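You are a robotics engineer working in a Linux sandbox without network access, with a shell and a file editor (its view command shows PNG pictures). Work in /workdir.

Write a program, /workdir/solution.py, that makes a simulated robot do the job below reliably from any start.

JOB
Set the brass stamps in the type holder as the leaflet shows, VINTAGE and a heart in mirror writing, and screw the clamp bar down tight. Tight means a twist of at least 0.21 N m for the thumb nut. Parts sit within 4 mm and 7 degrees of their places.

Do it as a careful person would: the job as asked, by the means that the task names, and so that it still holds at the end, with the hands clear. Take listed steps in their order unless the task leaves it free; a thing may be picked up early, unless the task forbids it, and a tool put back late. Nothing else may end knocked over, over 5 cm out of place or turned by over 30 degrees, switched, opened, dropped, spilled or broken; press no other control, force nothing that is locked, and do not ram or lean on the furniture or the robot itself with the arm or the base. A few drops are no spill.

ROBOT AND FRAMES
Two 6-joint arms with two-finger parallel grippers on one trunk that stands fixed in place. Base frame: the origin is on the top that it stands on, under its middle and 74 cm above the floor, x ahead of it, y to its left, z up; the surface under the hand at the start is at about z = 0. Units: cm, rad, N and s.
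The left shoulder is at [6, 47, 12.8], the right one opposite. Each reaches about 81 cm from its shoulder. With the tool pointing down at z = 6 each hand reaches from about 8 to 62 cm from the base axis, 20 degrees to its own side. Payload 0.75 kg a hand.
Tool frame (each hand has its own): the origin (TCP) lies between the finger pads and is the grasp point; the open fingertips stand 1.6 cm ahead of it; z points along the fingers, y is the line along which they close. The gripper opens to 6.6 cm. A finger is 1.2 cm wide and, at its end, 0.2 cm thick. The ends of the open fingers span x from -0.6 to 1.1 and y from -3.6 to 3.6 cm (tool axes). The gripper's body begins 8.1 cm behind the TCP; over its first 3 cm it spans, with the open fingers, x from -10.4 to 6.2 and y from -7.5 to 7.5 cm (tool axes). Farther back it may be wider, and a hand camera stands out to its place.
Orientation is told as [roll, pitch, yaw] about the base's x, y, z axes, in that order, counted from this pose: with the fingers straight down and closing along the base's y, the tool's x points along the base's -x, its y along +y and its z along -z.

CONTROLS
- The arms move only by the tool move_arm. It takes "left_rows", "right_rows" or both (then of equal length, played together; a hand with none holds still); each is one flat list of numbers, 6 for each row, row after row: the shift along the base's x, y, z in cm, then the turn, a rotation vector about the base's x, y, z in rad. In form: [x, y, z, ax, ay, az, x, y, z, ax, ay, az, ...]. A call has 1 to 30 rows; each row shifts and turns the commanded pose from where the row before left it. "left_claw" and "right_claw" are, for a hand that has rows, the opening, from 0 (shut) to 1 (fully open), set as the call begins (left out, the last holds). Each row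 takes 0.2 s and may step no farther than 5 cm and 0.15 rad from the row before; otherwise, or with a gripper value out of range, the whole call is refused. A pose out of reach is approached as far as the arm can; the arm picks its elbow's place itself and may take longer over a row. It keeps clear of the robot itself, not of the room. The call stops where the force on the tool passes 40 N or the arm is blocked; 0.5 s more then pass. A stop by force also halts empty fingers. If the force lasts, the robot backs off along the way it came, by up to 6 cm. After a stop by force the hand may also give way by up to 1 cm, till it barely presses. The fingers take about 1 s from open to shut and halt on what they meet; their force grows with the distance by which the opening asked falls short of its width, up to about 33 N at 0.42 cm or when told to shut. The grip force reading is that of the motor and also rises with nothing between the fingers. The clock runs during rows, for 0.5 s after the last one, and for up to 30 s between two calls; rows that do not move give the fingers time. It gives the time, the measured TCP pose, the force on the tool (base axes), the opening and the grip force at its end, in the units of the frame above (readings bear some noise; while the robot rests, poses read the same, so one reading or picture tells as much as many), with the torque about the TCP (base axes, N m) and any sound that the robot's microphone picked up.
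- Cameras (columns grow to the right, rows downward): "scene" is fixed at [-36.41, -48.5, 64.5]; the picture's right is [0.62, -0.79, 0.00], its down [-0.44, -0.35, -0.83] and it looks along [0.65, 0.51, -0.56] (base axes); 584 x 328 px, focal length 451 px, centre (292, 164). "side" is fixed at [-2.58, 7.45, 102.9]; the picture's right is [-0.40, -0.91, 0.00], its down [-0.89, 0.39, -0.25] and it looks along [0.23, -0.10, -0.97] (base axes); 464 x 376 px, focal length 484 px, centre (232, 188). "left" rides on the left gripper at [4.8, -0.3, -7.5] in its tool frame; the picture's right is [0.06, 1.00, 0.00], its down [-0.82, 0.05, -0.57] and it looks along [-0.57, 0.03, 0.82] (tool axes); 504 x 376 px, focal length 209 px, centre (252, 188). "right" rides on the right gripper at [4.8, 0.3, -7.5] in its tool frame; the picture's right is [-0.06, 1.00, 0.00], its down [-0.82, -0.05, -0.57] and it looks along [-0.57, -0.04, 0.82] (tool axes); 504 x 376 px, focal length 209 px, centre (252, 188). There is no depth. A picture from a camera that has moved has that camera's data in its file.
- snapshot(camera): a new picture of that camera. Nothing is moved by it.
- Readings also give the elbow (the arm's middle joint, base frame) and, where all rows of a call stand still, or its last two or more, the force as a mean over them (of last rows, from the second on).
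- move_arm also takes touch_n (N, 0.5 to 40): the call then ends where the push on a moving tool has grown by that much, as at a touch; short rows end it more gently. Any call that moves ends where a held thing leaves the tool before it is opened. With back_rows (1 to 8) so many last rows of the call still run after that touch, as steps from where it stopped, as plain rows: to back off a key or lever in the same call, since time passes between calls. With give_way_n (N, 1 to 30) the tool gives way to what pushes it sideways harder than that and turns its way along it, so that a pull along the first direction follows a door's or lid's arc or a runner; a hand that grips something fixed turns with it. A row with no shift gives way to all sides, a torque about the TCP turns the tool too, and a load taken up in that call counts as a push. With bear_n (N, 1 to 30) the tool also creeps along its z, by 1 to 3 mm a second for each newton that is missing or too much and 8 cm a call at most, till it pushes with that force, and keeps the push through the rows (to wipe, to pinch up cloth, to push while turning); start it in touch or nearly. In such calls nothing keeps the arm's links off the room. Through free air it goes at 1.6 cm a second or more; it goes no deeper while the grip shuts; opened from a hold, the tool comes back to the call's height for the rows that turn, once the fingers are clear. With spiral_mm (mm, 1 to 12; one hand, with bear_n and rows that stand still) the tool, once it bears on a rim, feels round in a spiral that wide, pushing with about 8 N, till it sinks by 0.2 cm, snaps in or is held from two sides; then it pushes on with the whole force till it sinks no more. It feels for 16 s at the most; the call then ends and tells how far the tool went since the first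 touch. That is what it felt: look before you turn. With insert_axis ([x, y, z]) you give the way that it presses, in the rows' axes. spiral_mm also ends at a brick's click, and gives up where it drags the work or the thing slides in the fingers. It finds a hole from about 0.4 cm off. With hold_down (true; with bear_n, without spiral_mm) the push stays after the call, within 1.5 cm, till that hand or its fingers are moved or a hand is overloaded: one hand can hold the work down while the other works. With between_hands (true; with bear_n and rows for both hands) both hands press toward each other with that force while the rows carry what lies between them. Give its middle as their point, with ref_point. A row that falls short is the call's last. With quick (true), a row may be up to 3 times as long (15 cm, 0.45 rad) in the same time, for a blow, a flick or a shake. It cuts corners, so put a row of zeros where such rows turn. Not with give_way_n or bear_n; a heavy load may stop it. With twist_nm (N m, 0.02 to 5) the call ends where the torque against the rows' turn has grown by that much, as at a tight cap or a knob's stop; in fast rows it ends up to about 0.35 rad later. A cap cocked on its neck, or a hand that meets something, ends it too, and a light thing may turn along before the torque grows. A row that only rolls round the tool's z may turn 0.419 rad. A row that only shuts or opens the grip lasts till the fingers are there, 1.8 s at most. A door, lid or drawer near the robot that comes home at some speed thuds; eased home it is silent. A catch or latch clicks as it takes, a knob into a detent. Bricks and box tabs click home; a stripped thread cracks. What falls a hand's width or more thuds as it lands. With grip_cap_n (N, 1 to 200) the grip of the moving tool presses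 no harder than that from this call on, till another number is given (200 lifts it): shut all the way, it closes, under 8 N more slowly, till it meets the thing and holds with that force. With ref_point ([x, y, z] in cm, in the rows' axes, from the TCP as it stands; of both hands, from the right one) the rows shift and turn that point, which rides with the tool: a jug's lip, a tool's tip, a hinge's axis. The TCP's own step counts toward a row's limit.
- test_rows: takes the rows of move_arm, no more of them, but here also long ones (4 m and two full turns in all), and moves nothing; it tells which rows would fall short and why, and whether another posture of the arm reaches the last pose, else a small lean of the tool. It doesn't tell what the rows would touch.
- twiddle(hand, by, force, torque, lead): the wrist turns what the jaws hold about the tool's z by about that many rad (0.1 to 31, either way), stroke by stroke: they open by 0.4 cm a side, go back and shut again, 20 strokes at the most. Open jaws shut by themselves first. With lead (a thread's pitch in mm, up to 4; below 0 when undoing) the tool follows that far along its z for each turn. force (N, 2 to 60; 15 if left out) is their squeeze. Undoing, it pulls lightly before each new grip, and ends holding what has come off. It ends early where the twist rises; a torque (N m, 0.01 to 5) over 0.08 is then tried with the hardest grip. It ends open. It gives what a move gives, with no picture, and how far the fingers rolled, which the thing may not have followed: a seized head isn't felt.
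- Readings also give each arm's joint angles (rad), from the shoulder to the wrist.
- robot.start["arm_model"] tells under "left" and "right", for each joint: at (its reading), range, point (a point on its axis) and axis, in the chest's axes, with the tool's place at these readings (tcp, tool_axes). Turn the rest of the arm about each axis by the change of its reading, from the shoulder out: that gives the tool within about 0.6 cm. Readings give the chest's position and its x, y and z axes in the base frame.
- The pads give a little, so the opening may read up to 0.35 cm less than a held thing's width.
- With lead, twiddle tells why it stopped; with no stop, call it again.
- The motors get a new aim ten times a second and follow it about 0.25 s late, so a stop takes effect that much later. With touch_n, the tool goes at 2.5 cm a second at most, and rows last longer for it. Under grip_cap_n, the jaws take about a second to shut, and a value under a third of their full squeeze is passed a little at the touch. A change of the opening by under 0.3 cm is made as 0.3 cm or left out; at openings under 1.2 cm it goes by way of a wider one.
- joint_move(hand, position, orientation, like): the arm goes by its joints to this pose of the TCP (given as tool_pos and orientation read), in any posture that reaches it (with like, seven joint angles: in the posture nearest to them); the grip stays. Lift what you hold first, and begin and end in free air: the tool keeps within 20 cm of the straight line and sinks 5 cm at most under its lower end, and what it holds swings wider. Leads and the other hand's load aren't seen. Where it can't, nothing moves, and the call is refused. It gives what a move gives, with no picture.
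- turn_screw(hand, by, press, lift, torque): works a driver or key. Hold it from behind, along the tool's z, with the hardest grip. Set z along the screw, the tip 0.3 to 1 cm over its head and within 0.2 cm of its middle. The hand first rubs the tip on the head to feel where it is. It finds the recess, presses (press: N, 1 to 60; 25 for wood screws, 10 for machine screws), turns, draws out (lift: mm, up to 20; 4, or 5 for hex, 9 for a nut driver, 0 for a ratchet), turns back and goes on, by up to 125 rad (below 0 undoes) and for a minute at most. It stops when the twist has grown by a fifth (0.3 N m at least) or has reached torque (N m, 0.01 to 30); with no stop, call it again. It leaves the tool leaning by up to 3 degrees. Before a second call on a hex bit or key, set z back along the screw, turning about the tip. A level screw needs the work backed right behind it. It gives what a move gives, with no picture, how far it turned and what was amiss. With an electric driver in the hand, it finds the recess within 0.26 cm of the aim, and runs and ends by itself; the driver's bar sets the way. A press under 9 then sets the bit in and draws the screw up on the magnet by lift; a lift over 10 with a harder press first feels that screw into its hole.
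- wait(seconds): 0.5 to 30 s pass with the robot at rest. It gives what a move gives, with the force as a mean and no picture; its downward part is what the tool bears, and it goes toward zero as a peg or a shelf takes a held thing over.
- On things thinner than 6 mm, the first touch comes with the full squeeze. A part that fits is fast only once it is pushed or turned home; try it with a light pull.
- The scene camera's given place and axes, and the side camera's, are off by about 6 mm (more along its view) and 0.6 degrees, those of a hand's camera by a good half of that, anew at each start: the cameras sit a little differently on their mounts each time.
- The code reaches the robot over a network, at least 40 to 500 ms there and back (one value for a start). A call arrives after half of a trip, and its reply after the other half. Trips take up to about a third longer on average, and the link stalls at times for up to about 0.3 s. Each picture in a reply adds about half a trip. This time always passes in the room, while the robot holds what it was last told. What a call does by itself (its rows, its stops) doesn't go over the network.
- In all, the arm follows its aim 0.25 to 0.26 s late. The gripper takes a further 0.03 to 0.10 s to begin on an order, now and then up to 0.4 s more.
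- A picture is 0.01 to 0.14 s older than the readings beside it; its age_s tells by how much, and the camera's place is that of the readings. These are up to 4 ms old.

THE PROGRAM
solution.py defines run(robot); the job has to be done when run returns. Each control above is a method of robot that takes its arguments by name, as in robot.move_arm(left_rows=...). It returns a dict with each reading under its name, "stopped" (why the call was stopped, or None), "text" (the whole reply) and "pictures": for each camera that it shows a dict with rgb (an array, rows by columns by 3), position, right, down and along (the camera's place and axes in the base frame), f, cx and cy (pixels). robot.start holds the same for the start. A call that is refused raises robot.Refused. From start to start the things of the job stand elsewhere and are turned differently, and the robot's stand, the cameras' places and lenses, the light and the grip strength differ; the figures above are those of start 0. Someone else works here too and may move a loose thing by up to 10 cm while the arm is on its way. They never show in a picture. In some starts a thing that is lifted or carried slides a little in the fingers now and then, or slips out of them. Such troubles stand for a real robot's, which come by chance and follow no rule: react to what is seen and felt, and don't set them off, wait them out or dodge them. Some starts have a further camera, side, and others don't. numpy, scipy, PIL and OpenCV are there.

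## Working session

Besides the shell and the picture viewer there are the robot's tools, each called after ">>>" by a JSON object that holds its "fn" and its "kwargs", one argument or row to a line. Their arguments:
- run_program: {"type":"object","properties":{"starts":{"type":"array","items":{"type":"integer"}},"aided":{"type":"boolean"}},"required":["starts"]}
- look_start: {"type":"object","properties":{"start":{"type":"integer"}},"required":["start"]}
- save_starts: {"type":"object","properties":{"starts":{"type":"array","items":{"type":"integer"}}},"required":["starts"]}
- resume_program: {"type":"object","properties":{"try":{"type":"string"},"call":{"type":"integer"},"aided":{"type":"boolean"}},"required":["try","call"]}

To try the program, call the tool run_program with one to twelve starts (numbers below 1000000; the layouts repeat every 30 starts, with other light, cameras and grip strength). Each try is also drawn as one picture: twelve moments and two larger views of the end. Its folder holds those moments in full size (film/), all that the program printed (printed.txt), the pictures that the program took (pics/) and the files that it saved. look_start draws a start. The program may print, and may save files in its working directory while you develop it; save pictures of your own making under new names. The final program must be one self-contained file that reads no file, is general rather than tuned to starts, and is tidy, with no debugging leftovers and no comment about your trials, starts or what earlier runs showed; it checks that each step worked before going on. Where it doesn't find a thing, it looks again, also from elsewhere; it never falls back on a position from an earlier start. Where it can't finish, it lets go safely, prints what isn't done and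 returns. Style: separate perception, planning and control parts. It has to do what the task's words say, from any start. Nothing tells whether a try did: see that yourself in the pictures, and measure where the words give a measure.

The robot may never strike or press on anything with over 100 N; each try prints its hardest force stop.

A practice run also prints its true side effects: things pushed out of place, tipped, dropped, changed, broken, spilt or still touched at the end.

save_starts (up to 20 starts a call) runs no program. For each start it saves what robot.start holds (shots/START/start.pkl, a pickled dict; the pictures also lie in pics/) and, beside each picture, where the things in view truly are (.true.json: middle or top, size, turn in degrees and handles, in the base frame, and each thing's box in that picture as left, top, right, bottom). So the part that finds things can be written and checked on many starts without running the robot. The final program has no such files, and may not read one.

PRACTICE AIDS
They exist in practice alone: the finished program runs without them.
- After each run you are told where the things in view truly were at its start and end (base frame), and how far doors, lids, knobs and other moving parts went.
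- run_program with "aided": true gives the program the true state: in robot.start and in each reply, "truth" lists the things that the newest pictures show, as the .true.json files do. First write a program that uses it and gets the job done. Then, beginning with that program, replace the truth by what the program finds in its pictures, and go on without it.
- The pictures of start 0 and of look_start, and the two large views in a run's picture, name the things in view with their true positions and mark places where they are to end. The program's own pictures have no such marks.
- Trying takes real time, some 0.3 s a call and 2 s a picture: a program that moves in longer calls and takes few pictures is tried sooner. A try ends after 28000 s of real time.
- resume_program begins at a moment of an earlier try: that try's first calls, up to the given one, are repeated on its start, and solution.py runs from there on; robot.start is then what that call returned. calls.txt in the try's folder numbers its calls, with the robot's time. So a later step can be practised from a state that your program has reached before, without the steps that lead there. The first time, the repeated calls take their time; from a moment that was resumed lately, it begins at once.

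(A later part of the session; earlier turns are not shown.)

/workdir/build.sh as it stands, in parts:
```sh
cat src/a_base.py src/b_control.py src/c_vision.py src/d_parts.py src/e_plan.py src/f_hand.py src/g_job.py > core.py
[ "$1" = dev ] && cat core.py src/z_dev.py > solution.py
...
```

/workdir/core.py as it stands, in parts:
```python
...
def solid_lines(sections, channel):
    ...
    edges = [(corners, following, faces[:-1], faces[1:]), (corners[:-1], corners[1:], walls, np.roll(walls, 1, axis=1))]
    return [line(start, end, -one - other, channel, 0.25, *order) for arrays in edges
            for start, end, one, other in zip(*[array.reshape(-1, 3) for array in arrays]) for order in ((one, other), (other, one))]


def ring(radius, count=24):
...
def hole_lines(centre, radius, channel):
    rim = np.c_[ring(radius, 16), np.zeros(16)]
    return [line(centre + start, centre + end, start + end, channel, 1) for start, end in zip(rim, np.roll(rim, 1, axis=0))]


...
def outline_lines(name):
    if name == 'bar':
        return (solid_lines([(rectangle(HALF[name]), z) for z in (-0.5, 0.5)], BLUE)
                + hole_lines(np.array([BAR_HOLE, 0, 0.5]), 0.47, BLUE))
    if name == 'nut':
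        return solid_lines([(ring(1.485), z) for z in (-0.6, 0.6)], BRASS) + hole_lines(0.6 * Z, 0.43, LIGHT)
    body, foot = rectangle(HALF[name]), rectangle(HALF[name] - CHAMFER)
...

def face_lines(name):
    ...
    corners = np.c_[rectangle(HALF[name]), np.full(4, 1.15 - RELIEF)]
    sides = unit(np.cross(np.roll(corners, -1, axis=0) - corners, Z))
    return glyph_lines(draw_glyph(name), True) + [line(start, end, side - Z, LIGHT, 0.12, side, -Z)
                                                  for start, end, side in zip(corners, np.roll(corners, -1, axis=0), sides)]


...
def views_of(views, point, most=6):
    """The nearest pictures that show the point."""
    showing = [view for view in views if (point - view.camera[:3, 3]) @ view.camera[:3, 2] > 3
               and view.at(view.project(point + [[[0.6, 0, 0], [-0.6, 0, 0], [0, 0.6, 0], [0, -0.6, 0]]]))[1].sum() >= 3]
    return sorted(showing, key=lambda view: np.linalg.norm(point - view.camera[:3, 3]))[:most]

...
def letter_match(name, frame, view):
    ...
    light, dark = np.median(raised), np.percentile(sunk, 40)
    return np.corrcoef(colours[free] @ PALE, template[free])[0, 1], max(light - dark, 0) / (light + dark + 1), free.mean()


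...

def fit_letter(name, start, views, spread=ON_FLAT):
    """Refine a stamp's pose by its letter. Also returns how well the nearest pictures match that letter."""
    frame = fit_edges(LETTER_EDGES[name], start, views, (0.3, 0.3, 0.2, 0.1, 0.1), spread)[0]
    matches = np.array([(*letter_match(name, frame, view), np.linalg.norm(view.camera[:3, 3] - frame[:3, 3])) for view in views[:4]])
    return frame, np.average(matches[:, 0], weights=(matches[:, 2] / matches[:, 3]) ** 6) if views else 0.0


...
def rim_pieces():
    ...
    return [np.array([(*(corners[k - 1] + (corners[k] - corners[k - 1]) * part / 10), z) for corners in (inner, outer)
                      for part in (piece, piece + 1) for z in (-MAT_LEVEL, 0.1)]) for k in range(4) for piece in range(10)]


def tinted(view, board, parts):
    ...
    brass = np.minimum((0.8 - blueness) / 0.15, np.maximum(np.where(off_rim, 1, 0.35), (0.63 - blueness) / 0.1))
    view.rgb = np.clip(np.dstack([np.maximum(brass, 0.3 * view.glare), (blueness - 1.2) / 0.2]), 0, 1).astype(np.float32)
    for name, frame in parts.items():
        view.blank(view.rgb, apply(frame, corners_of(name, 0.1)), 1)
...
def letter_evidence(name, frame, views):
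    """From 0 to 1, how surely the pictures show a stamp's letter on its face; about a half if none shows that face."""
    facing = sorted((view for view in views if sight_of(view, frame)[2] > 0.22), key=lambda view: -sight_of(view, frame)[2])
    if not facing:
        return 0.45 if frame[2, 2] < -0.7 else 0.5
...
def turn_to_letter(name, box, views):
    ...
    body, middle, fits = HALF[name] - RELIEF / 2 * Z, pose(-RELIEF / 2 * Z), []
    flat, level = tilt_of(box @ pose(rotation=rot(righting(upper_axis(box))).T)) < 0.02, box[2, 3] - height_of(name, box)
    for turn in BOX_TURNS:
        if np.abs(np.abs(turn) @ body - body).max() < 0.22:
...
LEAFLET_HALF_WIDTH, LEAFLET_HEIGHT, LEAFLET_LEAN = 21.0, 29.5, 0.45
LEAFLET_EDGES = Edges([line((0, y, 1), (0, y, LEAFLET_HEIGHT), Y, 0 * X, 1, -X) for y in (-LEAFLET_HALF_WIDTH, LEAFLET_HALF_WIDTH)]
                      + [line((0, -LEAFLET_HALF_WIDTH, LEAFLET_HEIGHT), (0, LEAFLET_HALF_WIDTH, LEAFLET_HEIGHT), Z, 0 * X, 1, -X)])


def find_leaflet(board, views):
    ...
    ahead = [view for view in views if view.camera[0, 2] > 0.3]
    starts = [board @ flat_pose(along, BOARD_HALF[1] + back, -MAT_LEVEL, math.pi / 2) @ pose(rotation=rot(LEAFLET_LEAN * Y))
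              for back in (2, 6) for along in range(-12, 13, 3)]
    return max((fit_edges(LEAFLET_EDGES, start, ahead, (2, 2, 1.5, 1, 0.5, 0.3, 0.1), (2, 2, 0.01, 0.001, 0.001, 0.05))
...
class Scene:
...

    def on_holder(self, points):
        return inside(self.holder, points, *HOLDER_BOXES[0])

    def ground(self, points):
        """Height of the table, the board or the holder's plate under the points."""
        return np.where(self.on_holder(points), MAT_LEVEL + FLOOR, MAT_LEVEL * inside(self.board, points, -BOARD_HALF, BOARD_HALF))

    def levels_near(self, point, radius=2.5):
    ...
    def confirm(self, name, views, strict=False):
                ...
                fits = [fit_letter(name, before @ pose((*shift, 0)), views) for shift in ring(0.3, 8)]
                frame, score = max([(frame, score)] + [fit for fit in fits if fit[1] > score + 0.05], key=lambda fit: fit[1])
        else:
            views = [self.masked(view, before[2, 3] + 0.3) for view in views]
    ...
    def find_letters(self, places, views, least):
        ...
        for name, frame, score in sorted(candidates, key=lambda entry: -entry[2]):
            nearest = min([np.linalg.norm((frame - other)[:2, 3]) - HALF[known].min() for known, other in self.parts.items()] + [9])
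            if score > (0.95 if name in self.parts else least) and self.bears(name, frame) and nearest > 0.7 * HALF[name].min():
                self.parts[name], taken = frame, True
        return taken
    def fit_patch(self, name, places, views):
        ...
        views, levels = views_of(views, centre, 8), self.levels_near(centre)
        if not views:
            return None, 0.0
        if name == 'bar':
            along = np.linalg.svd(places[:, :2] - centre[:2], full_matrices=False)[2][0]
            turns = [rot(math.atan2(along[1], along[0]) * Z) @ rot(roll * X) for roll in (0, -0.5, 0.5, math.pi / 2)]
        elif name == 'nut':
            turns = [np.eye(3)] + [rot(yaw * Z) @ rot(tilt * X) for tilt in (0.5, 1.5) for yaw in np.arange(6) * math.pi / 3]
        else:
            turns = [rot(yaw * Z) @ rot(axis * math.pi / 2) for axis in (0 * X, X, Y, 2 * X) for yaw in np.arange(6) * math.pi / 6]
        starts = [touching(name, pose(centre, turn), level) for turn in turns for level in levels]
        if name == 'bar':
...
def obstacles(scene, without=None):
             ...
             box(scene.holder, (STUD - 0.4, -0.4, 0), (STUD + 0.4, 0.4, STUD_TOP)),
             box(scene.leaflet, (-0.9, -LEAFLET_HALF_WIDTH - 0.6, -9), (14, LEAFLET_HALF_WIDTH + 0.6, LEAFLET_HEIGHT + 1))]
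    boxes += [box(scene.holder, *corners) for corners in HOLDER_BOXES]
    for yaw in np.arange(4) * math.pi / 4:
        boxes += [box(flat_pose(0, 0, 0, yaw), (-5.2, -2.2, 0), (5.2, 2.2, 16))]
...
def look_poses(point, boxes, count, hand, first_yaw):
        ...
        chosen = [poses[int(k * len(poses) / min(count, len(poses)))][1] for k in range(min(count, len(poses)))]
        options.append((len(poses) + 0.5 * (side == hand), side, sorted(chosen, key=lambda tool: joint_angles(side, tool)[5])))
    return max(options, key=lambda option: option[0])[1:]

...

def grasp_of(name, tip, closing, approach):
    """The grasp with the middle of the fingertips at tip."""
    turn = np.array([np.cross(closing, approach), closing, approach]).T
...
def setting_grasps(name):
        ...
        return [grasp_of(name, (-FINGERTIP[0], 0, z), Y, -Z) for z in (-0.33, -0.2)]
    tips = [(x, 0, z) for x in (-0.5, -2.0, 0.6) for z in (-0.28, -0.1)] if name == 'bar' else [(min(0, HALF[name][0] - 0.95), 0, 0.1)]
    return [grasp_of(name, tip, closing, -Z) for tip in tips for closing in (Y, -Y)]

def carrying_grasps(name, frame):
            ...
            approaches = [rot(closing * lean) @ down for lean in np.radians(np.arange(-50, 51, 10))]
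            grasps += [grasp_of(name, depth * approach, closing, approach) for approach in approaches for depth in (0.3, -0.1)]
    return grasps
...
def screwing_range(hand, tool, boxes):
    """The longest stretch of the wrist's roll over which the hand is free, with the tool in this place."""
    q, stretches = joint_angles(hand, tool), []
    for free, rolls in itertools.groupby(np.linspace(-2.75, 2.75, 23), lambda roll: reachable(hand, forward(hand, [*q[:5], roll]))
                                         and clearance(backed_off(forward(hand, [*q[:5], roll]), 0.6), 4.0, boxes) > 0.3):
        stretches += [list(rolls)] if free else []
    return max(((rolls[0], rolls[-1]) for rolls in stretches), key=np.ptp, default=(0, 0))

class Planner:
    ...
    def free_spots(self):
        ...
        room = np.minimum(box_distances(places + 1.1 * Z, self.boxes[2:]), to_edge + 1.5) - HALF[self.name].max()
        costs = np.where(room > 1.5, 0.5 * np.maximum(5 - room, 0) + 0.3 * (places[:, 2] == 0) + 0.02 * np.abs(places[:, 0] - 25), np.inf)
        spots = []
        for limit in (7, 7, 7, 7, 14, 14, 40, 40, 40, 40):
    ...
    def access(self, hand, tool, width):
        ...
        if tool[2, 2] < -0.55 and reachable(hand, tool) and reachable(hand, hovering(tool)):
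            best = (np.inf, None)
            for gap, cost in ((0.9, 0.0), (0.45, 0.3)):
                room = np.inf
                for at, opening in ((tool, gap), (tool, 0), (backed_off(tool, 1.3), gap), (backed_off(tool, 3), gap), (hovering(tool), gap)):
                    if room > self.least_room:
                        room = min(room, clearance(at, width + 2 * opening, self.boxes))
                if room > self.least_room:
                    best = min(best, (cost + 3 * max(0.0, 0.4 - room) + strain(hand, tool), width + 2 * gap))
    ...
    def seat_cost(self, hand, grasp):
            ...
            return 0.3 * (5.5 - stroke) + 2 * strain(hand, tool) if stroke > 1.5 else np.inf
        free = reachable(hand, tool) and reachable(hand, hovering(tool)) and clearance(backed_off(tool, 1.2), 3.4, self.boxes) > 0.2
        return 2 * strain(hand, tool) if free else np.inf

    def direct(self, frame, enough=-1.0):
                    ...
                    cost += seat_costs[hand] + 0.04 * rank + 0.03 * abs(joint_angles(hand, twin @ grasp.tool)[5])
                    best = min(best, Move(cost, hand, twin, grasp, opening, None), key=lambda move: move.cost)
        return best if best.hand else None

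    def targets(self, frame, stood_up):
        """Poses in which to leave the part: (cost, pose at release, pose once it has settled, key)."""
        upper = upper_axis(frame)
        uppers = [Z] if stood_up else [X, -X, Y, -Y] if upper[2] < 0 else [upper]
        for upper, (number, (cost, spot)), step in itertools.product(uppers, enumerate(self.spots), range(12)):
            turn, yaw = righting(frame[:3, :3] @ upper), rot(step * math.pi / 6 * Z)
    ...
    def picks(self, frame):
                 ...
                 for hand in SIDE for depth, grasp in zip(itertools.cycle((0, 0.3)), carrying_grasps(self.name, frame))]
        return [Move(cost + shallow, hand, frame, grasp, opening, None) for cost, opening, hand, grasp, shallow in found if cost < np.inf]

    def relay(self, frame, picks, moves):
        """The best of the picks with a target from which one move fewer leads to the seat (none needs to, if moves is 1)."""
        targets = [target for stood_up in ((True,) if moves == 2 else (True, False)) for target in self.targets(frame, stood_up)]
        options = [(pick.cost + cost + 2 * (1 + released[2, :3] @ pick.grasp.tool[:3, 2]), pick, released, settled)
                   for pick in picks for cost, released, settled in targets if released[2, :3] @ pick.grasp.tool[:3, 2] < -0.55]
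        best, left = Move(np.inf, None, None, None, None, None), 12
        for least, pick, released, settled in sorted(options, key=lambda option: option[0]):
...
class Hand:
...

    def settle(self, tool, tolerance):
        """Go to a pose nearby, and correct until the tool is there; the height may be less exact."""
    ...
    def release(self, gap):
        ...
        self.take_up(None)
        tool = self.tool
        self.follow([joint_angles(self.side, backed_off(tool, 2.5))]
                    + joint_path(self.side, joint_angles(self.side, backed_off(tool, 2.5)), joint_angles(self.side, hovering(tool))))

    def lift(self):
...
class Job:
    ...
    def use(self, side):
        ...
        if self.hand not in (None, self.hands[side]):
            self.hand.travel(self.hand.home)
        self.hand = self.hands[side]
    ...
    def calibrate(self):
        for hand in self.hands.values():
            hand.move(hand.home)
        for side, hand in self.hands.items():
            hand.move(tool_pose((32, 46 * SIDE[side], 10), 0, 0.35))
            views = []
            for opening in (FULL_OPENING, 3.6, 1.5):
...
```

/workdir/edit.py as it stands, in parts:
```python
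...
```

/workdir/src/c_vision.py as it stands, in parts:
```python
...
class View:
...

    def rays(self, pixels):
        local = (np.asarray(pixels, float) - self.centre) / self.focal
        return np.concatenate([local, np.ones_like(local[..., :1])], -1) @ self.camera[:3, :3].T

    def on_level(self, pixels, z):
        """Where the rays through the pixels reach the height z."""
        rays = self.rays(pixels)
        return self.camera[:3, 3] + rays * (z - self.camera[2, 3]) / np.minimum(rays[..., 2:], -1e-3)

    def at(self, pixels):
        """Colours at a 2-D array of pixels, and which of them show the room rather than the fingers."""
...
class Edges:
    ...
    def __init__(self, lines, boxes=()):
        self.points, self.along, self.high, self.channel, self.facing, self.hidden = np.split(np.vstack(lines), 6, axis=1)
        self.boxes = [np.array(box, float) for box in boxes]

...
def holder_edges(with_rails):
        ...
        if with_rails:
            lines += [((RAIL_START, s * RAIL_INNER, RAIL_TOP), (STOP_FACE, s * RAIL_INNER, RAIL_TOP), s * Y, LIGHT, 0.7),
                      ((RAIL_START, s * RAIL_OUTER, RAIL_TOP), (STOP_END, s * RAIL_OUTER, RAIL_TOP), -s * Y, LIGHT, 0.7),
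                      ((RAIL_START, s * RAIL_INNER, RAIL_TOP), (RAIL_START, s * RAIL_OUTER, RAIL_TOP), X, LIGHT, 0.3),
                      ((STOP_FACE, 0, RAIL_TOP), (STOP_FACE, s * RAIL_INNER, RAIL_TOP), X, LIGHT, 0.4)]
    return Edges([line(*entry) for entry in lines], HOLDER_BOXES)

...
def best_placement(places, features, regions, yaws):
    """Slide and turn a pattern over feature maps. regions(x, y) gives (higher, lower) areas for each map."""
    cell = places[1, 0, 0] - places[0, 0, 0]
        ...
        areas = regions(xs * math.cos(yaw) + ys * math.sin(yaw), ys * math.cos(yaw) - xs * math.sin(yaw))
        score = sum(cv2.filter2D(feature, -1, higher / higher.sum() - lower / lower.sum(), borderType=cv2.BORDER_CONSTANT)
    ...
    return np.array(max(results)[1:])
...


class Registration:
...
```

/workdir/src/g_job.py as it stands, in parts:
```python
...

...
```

```bash
cd /workdir && cp -r src tmp/src_020 && cat > tmp/ed3.py <<'E'
from edit import sub
sub('c_vision.py',
('''    def rays(self, pixels):
        local = (np.asarray(pixels, float) - self.centre) / self.focal
        return np.concatenate([local, np.ones_like(local[..., :1])], -1) @ self.camera[:3, :3].T

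    def on_level(self, pixels, z):
        """Where the rays through the pixels reach the height z."""
        rays = self.rays(pixels)
        return self.camera[:3, 3] + rays * (z - self.camera[2, 3]) / np.minimum(rays[..., 2:], -1e-3)

''',''),
('''        self.points, self.along, self.high, self.channel, self.facing, self.hidden = np.split(np.vstack(lines), 6, axis=1)
''','''        columns = np.split(np.vstack(lines), 6, axis=1)
        self.points, self.along, self.high, self.channel, self.facing, self.hidden = columns
'''),
('''            lines += [((RAIL_START, s * RAIL_INNER, RAIL_TOP), (STOP_FACE, s * RAIL_INNER, RAIL_TOP), s * Y, LIGHT, 0.7),
                      ((RAIL_START, s * RAIL_OUTER, RAIL_TOP), (STOP_END, s * RAIL_OUTER, RAIL_TOP), -s * Y, LIGHT, 0.7),
                      ((RAIL_START, s * RAIL_INNER, RAIL_TOP), (RAIL_START, s * RAIL_OUTER, RAIL_TOP), X, LIGHT, 0.3),
                      ((STOP_FACE, 0, RAIL_TOP), (STOP_FACE, s * RAIL_INNER, RAIL_TOP), X, LIGHT, 0.4)]
''','''            inner, outer = (s * RAIL_INNER, RAIL_TOP), (s * RAIL_OUTER, RAIL_TOP)
            lines += [((RAIL_START, *inner), (STOP_FACE, *inner), s * Y, LIGHT, 0.7),
                      ((RAIL_START, *outer), (STOP_END, *outer), -s * Y, LIGHT, 0.7),
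                      ((RAIL_START, *inner), (RAIL_START, *outer), X, LIGHT, 0.3),
                      ((STOP_FACE, 0, RAIL_TOP), (STOP_FACE, *inner), X, LIGHT, 0.4)]
'''),
('''        score = sum(cv2.filter2D(feature, -1, higher / higher.sum() - lower / lower.sum(), borderType=cv2.BORDER_CONSTANT)
                    for feature, (higher, lower) in zip(maps, areas))
''','''        score = sum(cv2.filter2D(feature, -1, high / high.sum() - low / low.sum(), borderType=cv2.BORDER_CONSTANT)
                    for feature, (high, low) in zip(maps, areas))
'''),
('gives (higher, lower) areas','gives (high, low) areas'),
('''    return best_placement(places, [logs[..., channel], logs[..., 0] - logs[..., 1]], regions, np.radians(np.arange(0, 360, 3)))
''','''    features = [logs[..., channel], logs[..., 0] - logs[..., 1]]
    return best_placement(places, features, regions, np.radians(np.arange(0, 360, 3)))
'''),
('"""A new estimate from pictures of the whole table, beginning with a rough x, y and yaw of the board and the holder."""',
 '"""A new estimate from pictures of the whole table, given a rough x, y and yaw of board and holder."""'))
sub('d_parts.py',
('''    return [line(start, end, -one - other, channel, 0.25, *order) for arrays in edges
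            for start, end, one, other in zip(*[array.reshape(-1, 3) for array in arrays]) for order in ((one, other), (other, one))]
''','''    return [line(start, end, -one - other, channel, 0.25, *order) for arrays in edges
            for start, end, one, other in zip(*[array.reshape(-1, 3) for array in arrays])
            for order in ((one, other), (other, one))]
'''),
('''start + end, channel, 1) for start''','''start + end, channel, 1)
            for start'''),
('''    sides = unit(np.cross(np.roll(corners, -1, axis=0) - corners, Z))
    return glyph_lines(draw_glyph(name), True) + [line(start, end, side - Z, LIGHT, 0.12, side, -Z)
                                                  for start, end, side in zip(corners, np.roll(corners, -1, axis=0), sides)]
''','''    following = np.roll(corners, -1, axis=0)
    border = [line(start, end, side - Z, LIGHT, 0.12, side, -Z)
              for start, end, side in zip(corners, following, unit(np.cross(following - corners, Z)))]
    return glyph_lines(draw_glyph(name), True) + border
'''),
('''    showing = [view for view in views if (point - view.camera[:3, 3]) @ view.camera[:3, 2] > 3
               and view.at(view.project(point + [[[0.6, 0, 0], [-0.6, 0, 0], [0, 0.6, 0], [0, -0.6, 0]]]))[1].sum() >= 3]
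''','''    around = point + 0.6 * np.array([[X, -X, Y, -Y]])
    showing = [view for view in views if (point - view.camera[:3, 3]) @ view.camera[:3, 2] > 3
               and view.at(view.project(around))[1].sum() >= 3]
'''),
('''    return np.corrcoef(colours[free] @ PALE, template[free])[0, 1], max(light - dark, 0) / (light + dark + 1), free.mean()
''','''    correlation = np.corrcoef(colours[free] @ PALE, template[free])[0, 1]
    return correlation, max(light - dark, 0) / (light + dark + 1), free.mean()
'''),
('''    frame = fit_edges(LETTER_EDGES[name], start, views, (0.3, 0.3, 0.2, 0.1, 0.1), spread)[0]
    matches = np.array([(*letter_match(name, frame, view), np.linalg.norm(view.camera[:3, 3] - frame[:3, 3])) for view in views[:4]])
    return frame, np.average(matches[:, 0], weights=(matches[:, 2] / matches[:, 3]) ** 6) if views else 0.0
''','''    if not views:
        return start, 0.0
    frame = fit_edges(LETTER_EDGES[name], start, views, (0.3, 0.3, 0.2, 0.1, 0.1), ON_FLAT)[0]
    correlations, _, shares = np.transpose([letter_match(name, frame, view) for view in views[:4]])
    distances = [np.linalg.norm(view.camera[:3, 3] - frame[:3, 3]) for view in views[:4]]
    return frame, np.average(correlations, weights=(shares / distances) ** 6)
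'''),
('def fit_letter(name, start, views, spread=ON_FLAT):','def fit_letter(name, start, views):'),
(''' for z in (-MAT_LEVEL, 0.1)]) for k''',''' for z in (-MAT_LEVEL, 0.1)])
            for k'''),
('''    view.rgb = np.clip(np.dstack([np.maximum(brass, 0.3 * view.glare), (blueness - 1.2) / 0.2]), 0, 1).astype(np.float32)
''','''    tints = np.dstack([np.maximum(brass, 0.3 * view.glare), (blueness - 1.2) / 0.2])
    view.rgb = np.clip(tints, 0, 1).astype(np.float32)
'''),
('''    facing = sorted((view for view in views if sight_of(view, frame)[2] > 0.22), key=lambda view: -sight_of(view, frame)[2])
''','''    facing = [view for view in views if sight_of(view, frame)[2] > 0.22]
    facing.sort(key=lambda view: -sight_of(view, frame)[2])
'''),
('''    flat, level = tilt_of(box @ pose(rotation=rot(righting(upper_axis(box))).T)) < 0.02, box[2, 3] - height_of(name, box)
''','''    flat, level = np.abs(box[2, :3]).max() > math.cos(0.02), box[2, 3] - height_of(name, box)
'''),
('''LEAFLET_EDGES = Edges([line((0, y, 1), (0, y, LEAFLET_HEIGHT), Y, 0 * X, 1, -X) for y in (-LEAFLET_HALF_WIDTH, LEAFLET_HALF_WIDTH)]
                      + [line((0, -LEAFLET_HALF_WIDTH, LEAFLET_HEIGHT), (0, LEAFLET_HALF_WIDTH, LEAFLET_HEIGHT), Z, 0 * X, 1, -X)])
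''','''LEAFLET_EDGES = Edges(
    [line((0, y, 1), (0, y, LEAFLET_HEIGHT), Y, 0 * X, 1, -X) for y in (-LEAFLET_HALF_WIDTH, LEAFLET_HALF_WIDTH)]
    + [line((0, -LEAFLET_HALF_WIDTH, LEAFLET_HEIGHT), (0, LEAFLET_HALF_WIDTH, LEAFLET_HEIGHT), Z, 0 * X, 1, -X)])
'''),
('''    starts = [board @ flat_pose(along, BOARD_HALF[1] + back, -MAT_LEVEL, math.pi / 2) @ pose(rotation=rot(LEAFLET_LEAN * Y))
''','''    leaning = pose(rotation=rot(LEAFLET_LEAN * Y))
    starts = [board @ flat_pose(along, BOARD_HALF[1] + back, -MAT_LEVEL, math.pi / 2) @ leaning
'''),
('''        return np.where(self.on_holder(points), MAT_LEVEL + FLOOR, MAT_LEVEL * inside(self.board, points, -BOARD_HALF, BOARD_HALF))
''','''        on_board = inside(self.board, points, -BOARD_HALF, BOARD_HALF)
        return np.where(inside(self.holder, points, *HOLDER_BOXES[0]), MAT_LEVEL + FLOOR, MAT_LEVEL * on_board)
'''),
('''    def on_holder(self, points):
        return inside(self.holder, points, *HOLDER_BOXES[0])

''',''),
('''                frame, score = max([(frame, score)] + [fit for fit in fits if fit[1] > score + 0.05], key=lambda fit: fit[1])
''','''                better = [fit for fit in fits if fit[1] > score + 0.05]
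                frame, score = max(better, key=lambda fit: fit[1], default=(frame, score))
'''),
('''            nearest = min([np.linalg.norm((frame - other)[:2, 3]) - HALF[known].min() for known, other in self.parts.items()] + [9])
            if score > (0.95 if name in self.parts else least) and self.bears(name, frame) and nearest > 0.7 * HALF[name].min():
''','''            apart = all(np.linalg.norm((frame - other)[:2, 3]) > HALF[known].min() + 0.7 * HALF[name].min()
                        for known, other in self.parts.items())
            if score > (0.95 if name in self.parts else least) and apart and self.bears(name, frame):
'''),
('''            turns = [np.eye(3)] + [rot(yaw * Z) @ rot(tilt * X) for tilt in (0.5, 1.5) for yaw in np.arange(6) * math.pi / 3]
''','''            turns = [np.eye(3)] + [rot(yaw * Z) @ rot(tilt * X) for tilt in (0.5, 1.5)
                                   for yaw in np.arange(6) * math.pi / 3]
'''),
('''for axis in (0 * X, X, Y, 2 * X) for yaw''','''for axis in (0 * X, X, Y, 2 * X)
                     for yaw'''))
sub('e_plan.py',
('''             box(scene.leaflet, (-0.9, -LEAFLET_HALF_WIDTH - 0.6, -9), (14, LEAFLET_HALF_WIDTH + 0.6, LEAFLET_HEIGHT + 1))]
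''','''             box(scene.leaflet, (-0.9, -LEAFLET_HALF_WIDTH - 0.6, -9),
                 (14, LEAFLET_HALF_WIDTH + 0.6, LEAFLET_HEIGHT + 1))]
'''),
('''        options.append((len(poses) + 0.5 * (side == hand), side, sorted(chosen, key=lambda tool: joint_angles(side, tool)[5])))
''','''        chosen.sort(key=lambda tool: joint_angles(side, tool)[5])
        options.append((len(poses) + 0.5 * (side == hand), side, chosen))
'''),
('''    tips = [(x, 0, z) for x in (-0.5, -2.0, 0.6) for z in (-0.28, -0.1)] if name == 'bar' else [(min(0, HALF[name][0] - 0.95), 0, 0.1)]
''','''    if name == 'bar':
        tips = [(x, 0, z) for x in (-0.5, -2.0, 0.6) for z in (-0.28, -0.1)]
    else:
        tips = [(min(0, HALF[name][0] - 0.95), 0, 0.1)]
'''),
('''closing, approach) for approach in approaches for depth''','''closing, approach)
                       for approach in approaches for depth'''),
('''    q, stretches = joint_angles(hand, tool), []
    for free, rolls in itertools.groupby(np.linspace(-2.75, 2.75, 23), lambda roll: reachable(hand, forward(hand, [*q[:5], roll]))
                                         and clearance(backed_off(forward(hand, [*q[:5], roll]), 0.6), 4.0, boxes) > 0.3):
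        stretches += [list(rolls)] if free else []
''','''    def is_free(roll):
        rolled = forward(hand, [*joint_angles(hand, tool)[:5], roll])
        return reachable(hand, rolled) and clearance(backed_off(rolled, 0.6), 4.0, boxes) > 0.3

    stretches = [list(rolls) for free, rolls in itertools.groupby(np.linspace(-2.75, 2.75, 23), is_free) if free]
'''),
('''        costs = np.where(room > 1.5, 0.5 * np.maximum(5 - room, 0) + 0.3 * (places[:, 2] == 0) + 0.02 * np.abs(places[:, 0] - 25), np.inf)
''','''        costs = 0.5 * np.maximum(5 - room, 0) + 0.3 * (places[:, 2] == 0) + 0.02 * np.abs(places[:, 0] - 25)
        costs[room <= 1.5] = np.inf
'''),
('''                room = np.inf
                for at, opening in ((tool, gap), (tool, 0), (backed_off(tool, 1.3), gap), (backed_off(tool, 3), gap), (hovering(tool), gap)):
                    if room > self.least_room:
                        room = min(room, clearance(at, width + 2 * opening, self.boxes))
''','''                room = shut_room
                for at in (tool, backed_off(tool, 1.3), backed_off(tool, 3), hovering(tool)):
                    if room > self.least_room:
                        room = min(room, clearance(at, width + 2 * gap, self.boxes))
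'''),
('''            best = (np.inf, None)
            for gap''','''            best, shut_room = (np.inf, None), clearance(tool, width, self.boxes)
            for gap'''),
('''        free = reachable(hand, tool) and reachable(hand, hovering(tool)) and clearance(backed_off(tool, 1.2), 3.4, self.boxes) > 0.2
''','''        free = (reachable(hand, tool) and reachable(hand, hovering(tool))
                and clearance(backed_off(tool, 1.2), 3.4, self.boxes) > 0.2)
'''),
('''(cost, pose at release, pose once it has settled, key)''','''(cost, pose at release, pose once it has settled)'''),
('''for upper, (number, (cost, spot)), step in itertools.product(uppers, enumerate(self.spots), range(12)):''','''for upper, (cost, spot), step in itertools.product(uppers, self.spots, range(12)):'''),
('''opening, None) for cost, opening''','''opening, None)
                for cost, opening'''),
('''        """The best of the picks with a target from which one move fewer leads to the seat (none needs to, if moves is 1)."""
        targets = [target for stood_up in ((True,) if moves == 2 else (True, False)) for target in self.targets(frame, stood_up)]
''','''        """The best of the picks, with a target from which the remaining moves, if any, lead to the seat."""
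        targets = [*self.targets(frame, True), *([] if moves == 2 else self.targets(frame, False))]
'''),
('''settled in targets if released''','''settled in targets
                   if released'''))
sub('f_hand.py',
('''        tool = self.tool
        self.follow([joint_angles(self.side, backed_off(tool, 2.5))]
                    + joint_path(self.side, joint_angles(self.side, backed_off(tool, 2.5)), joint_angles(self.side, hovering(tool))))
''','''        back = joint_angles(self.side, backed_off(self.tool, 2.5))
        self.follow([back] + joint_path(self.side, back, joint_angles(self.side, hovering(self.tool))))
'''))
sub('g_job.py',
('''        for hand in self.hands.values():
            for step in (hand.withdraw, lambda: hand.load and self.put_aside(self.use(hand.side)), lambda: hand.travel(hand.home)):
                try:
                    step()
''','''        def unload(hand):
            if hand.load:
                self.put_aside(self.use(hand.side))

        for hand in self.hands.values():
            for step in (Hand.withdraw, unload, Hand.go_home):
                try:
                    step(hand)
'''),
('self.hand.travel(self.hand.home)','self.hand.go_home()'))
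sub('f_hand.py',('''    def settle(self''','''    def go_home(self):
        self.travel(self.home)

    def settle(self'''))
E
./py tmp/ed3.py && sh build.sh dev && awk 'length>120' core.py && cat > tmp/same.py <<'E'
import sys,core,devlog,numpy as np
class R(devlog.Replay):
    worst=0
    def __getattr__(s,name):
        f=devlog.Replay.__getattr__(s,name)
        def call(**kw):
            e=f(**kw); k=s.log[s.i-1][1]
            for a in k:
                if 'rows' in a or 'claw' in a:
                    if np.shape(k[a])!=np.shape(kw.get(a)): raise devlog.End('rows differ at %d'%s.i)
                    R.worst=max(R.worst,np.abs(np.subtract(k[a],kw[a])).max())
            return e
        return call
core.print=lambda *a:None
for f in sys.argv[1:]:
    r=R(f); R.worst=0
    try: j=core.Job(r); j.work(); j.finish()
    except devlog.End as e: print(e)
    print(f,r.i,len(r.log),R.worst)
E
(./py tmp/same.py runs/020_start145 runs/020_start151 & ./py tmp/same.py runs/020_start117 runs/020_start148; wait)
```

```text
runs/020_start117 619 619 0
runs/020_start148 523 523 0
runs/020_start145 647 647 0
runs/020_start151 483 483 0
```

```bash
cd /workdir && cat > tmp/ed4.py <<'E'
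from edit import sub
sub('e_plan.py',
('''    grasps = []
    for closing in closings:''','''    depths, grasps = (0.3, -0.1) if name in STAMP_WIDTHS else (0.3, 0.15), []
    for closing in closings:'''),
('for depth in (0.3, -0.1)]','for depth in depths]'))
sub('d_parts.py',
('''        for level in self.levels_near(centre):
            spotted = sorted(spot_letters(views_of(views, centre), centre, radius, level), key=lambda entry: -entry[0])
''','''        nearest = views_of(views, centre) or views
        for level in self.levels_near(centre):
            spotted = sorted(spot_letters(nearest, centre, radius, level), key=lambda entry: -entry[0])
'''),
('np.arange(6, 56, 0.25)','np.arange(3, 57, 0.25)'))
sub('g_job.py',
('''        if name == 'nut':
            self.tight = False
''',''),
('''            if name is None:
''','''            if name is None or self.nut_is_on():
'''),
('''    def nut_height(self):''','''    def nut_is_on(self):
        """Whether the nut is on its thread, so that pulling at it would lift the holder."""
        miss = (inverse(self.scene.holder) @ self.scene.parts['nut'] - SEATS['nut'])[:2, 3]
        return self.tight or (self.turned > 0 and np.linalg.norm(miss) < 0.8)

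    def nut_height(self):'''),
('''seated[:3, 3]
        hand.travel(''','''seated[:3, 3]
        if high - low < 1:
            raise Trouble('there is no room to turn the nut')
        hand.travel('''))
E
./py tmp/ed4.py && sh build.sh dev && cat > tmp/f8.py <<'E'
from dev import *
import glob
from devtrace import TN
for f in sorted(glob.glob('tmp/surv/*.pkl')):
    sc,views,T=pickle.load(open(f,'rb')); sc.gains={}; sc.last_seen={}
    for v in views: v.rgb=v.rgb.astype(np.float32)
    ok=sc.register(views); sc.identify(views)
    P_=np.array([T[n]['centre'] for n in TN.values() if n in T])
    print(f[9:-4],ok,sc.sought,'false spots',[u for u in sc.unknown if np.linalg.norm((P_-u)[:,:2],axis=1).min()>2.5],len(sc.unknown))
E
./py tmp/f8.py; rm -rf runs/019*/pics runs/019*/film
```

```text
019_start117 True ['T', 'bar', 'nut'] false spots [] 3
019_start123 True ['V', 'I', 'heart', 'bar'] false spots [] 4
019_start130 True ['I', 'bar'] false spots [] 2
019_start134 True ['E', 'bar'] false spots [] 2
019_start136 True ['V', 'T', 'A', 'bar'] false spots [] 4
019_start137 True ['I', 'bar'] false spots [] 2
019_start138 True ['N', 'T', 'A', 'G', 'bar'] false spots [] 5
019_start91 True ['T', 'A', 'bar', 'nut'] false spots [] 4
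```

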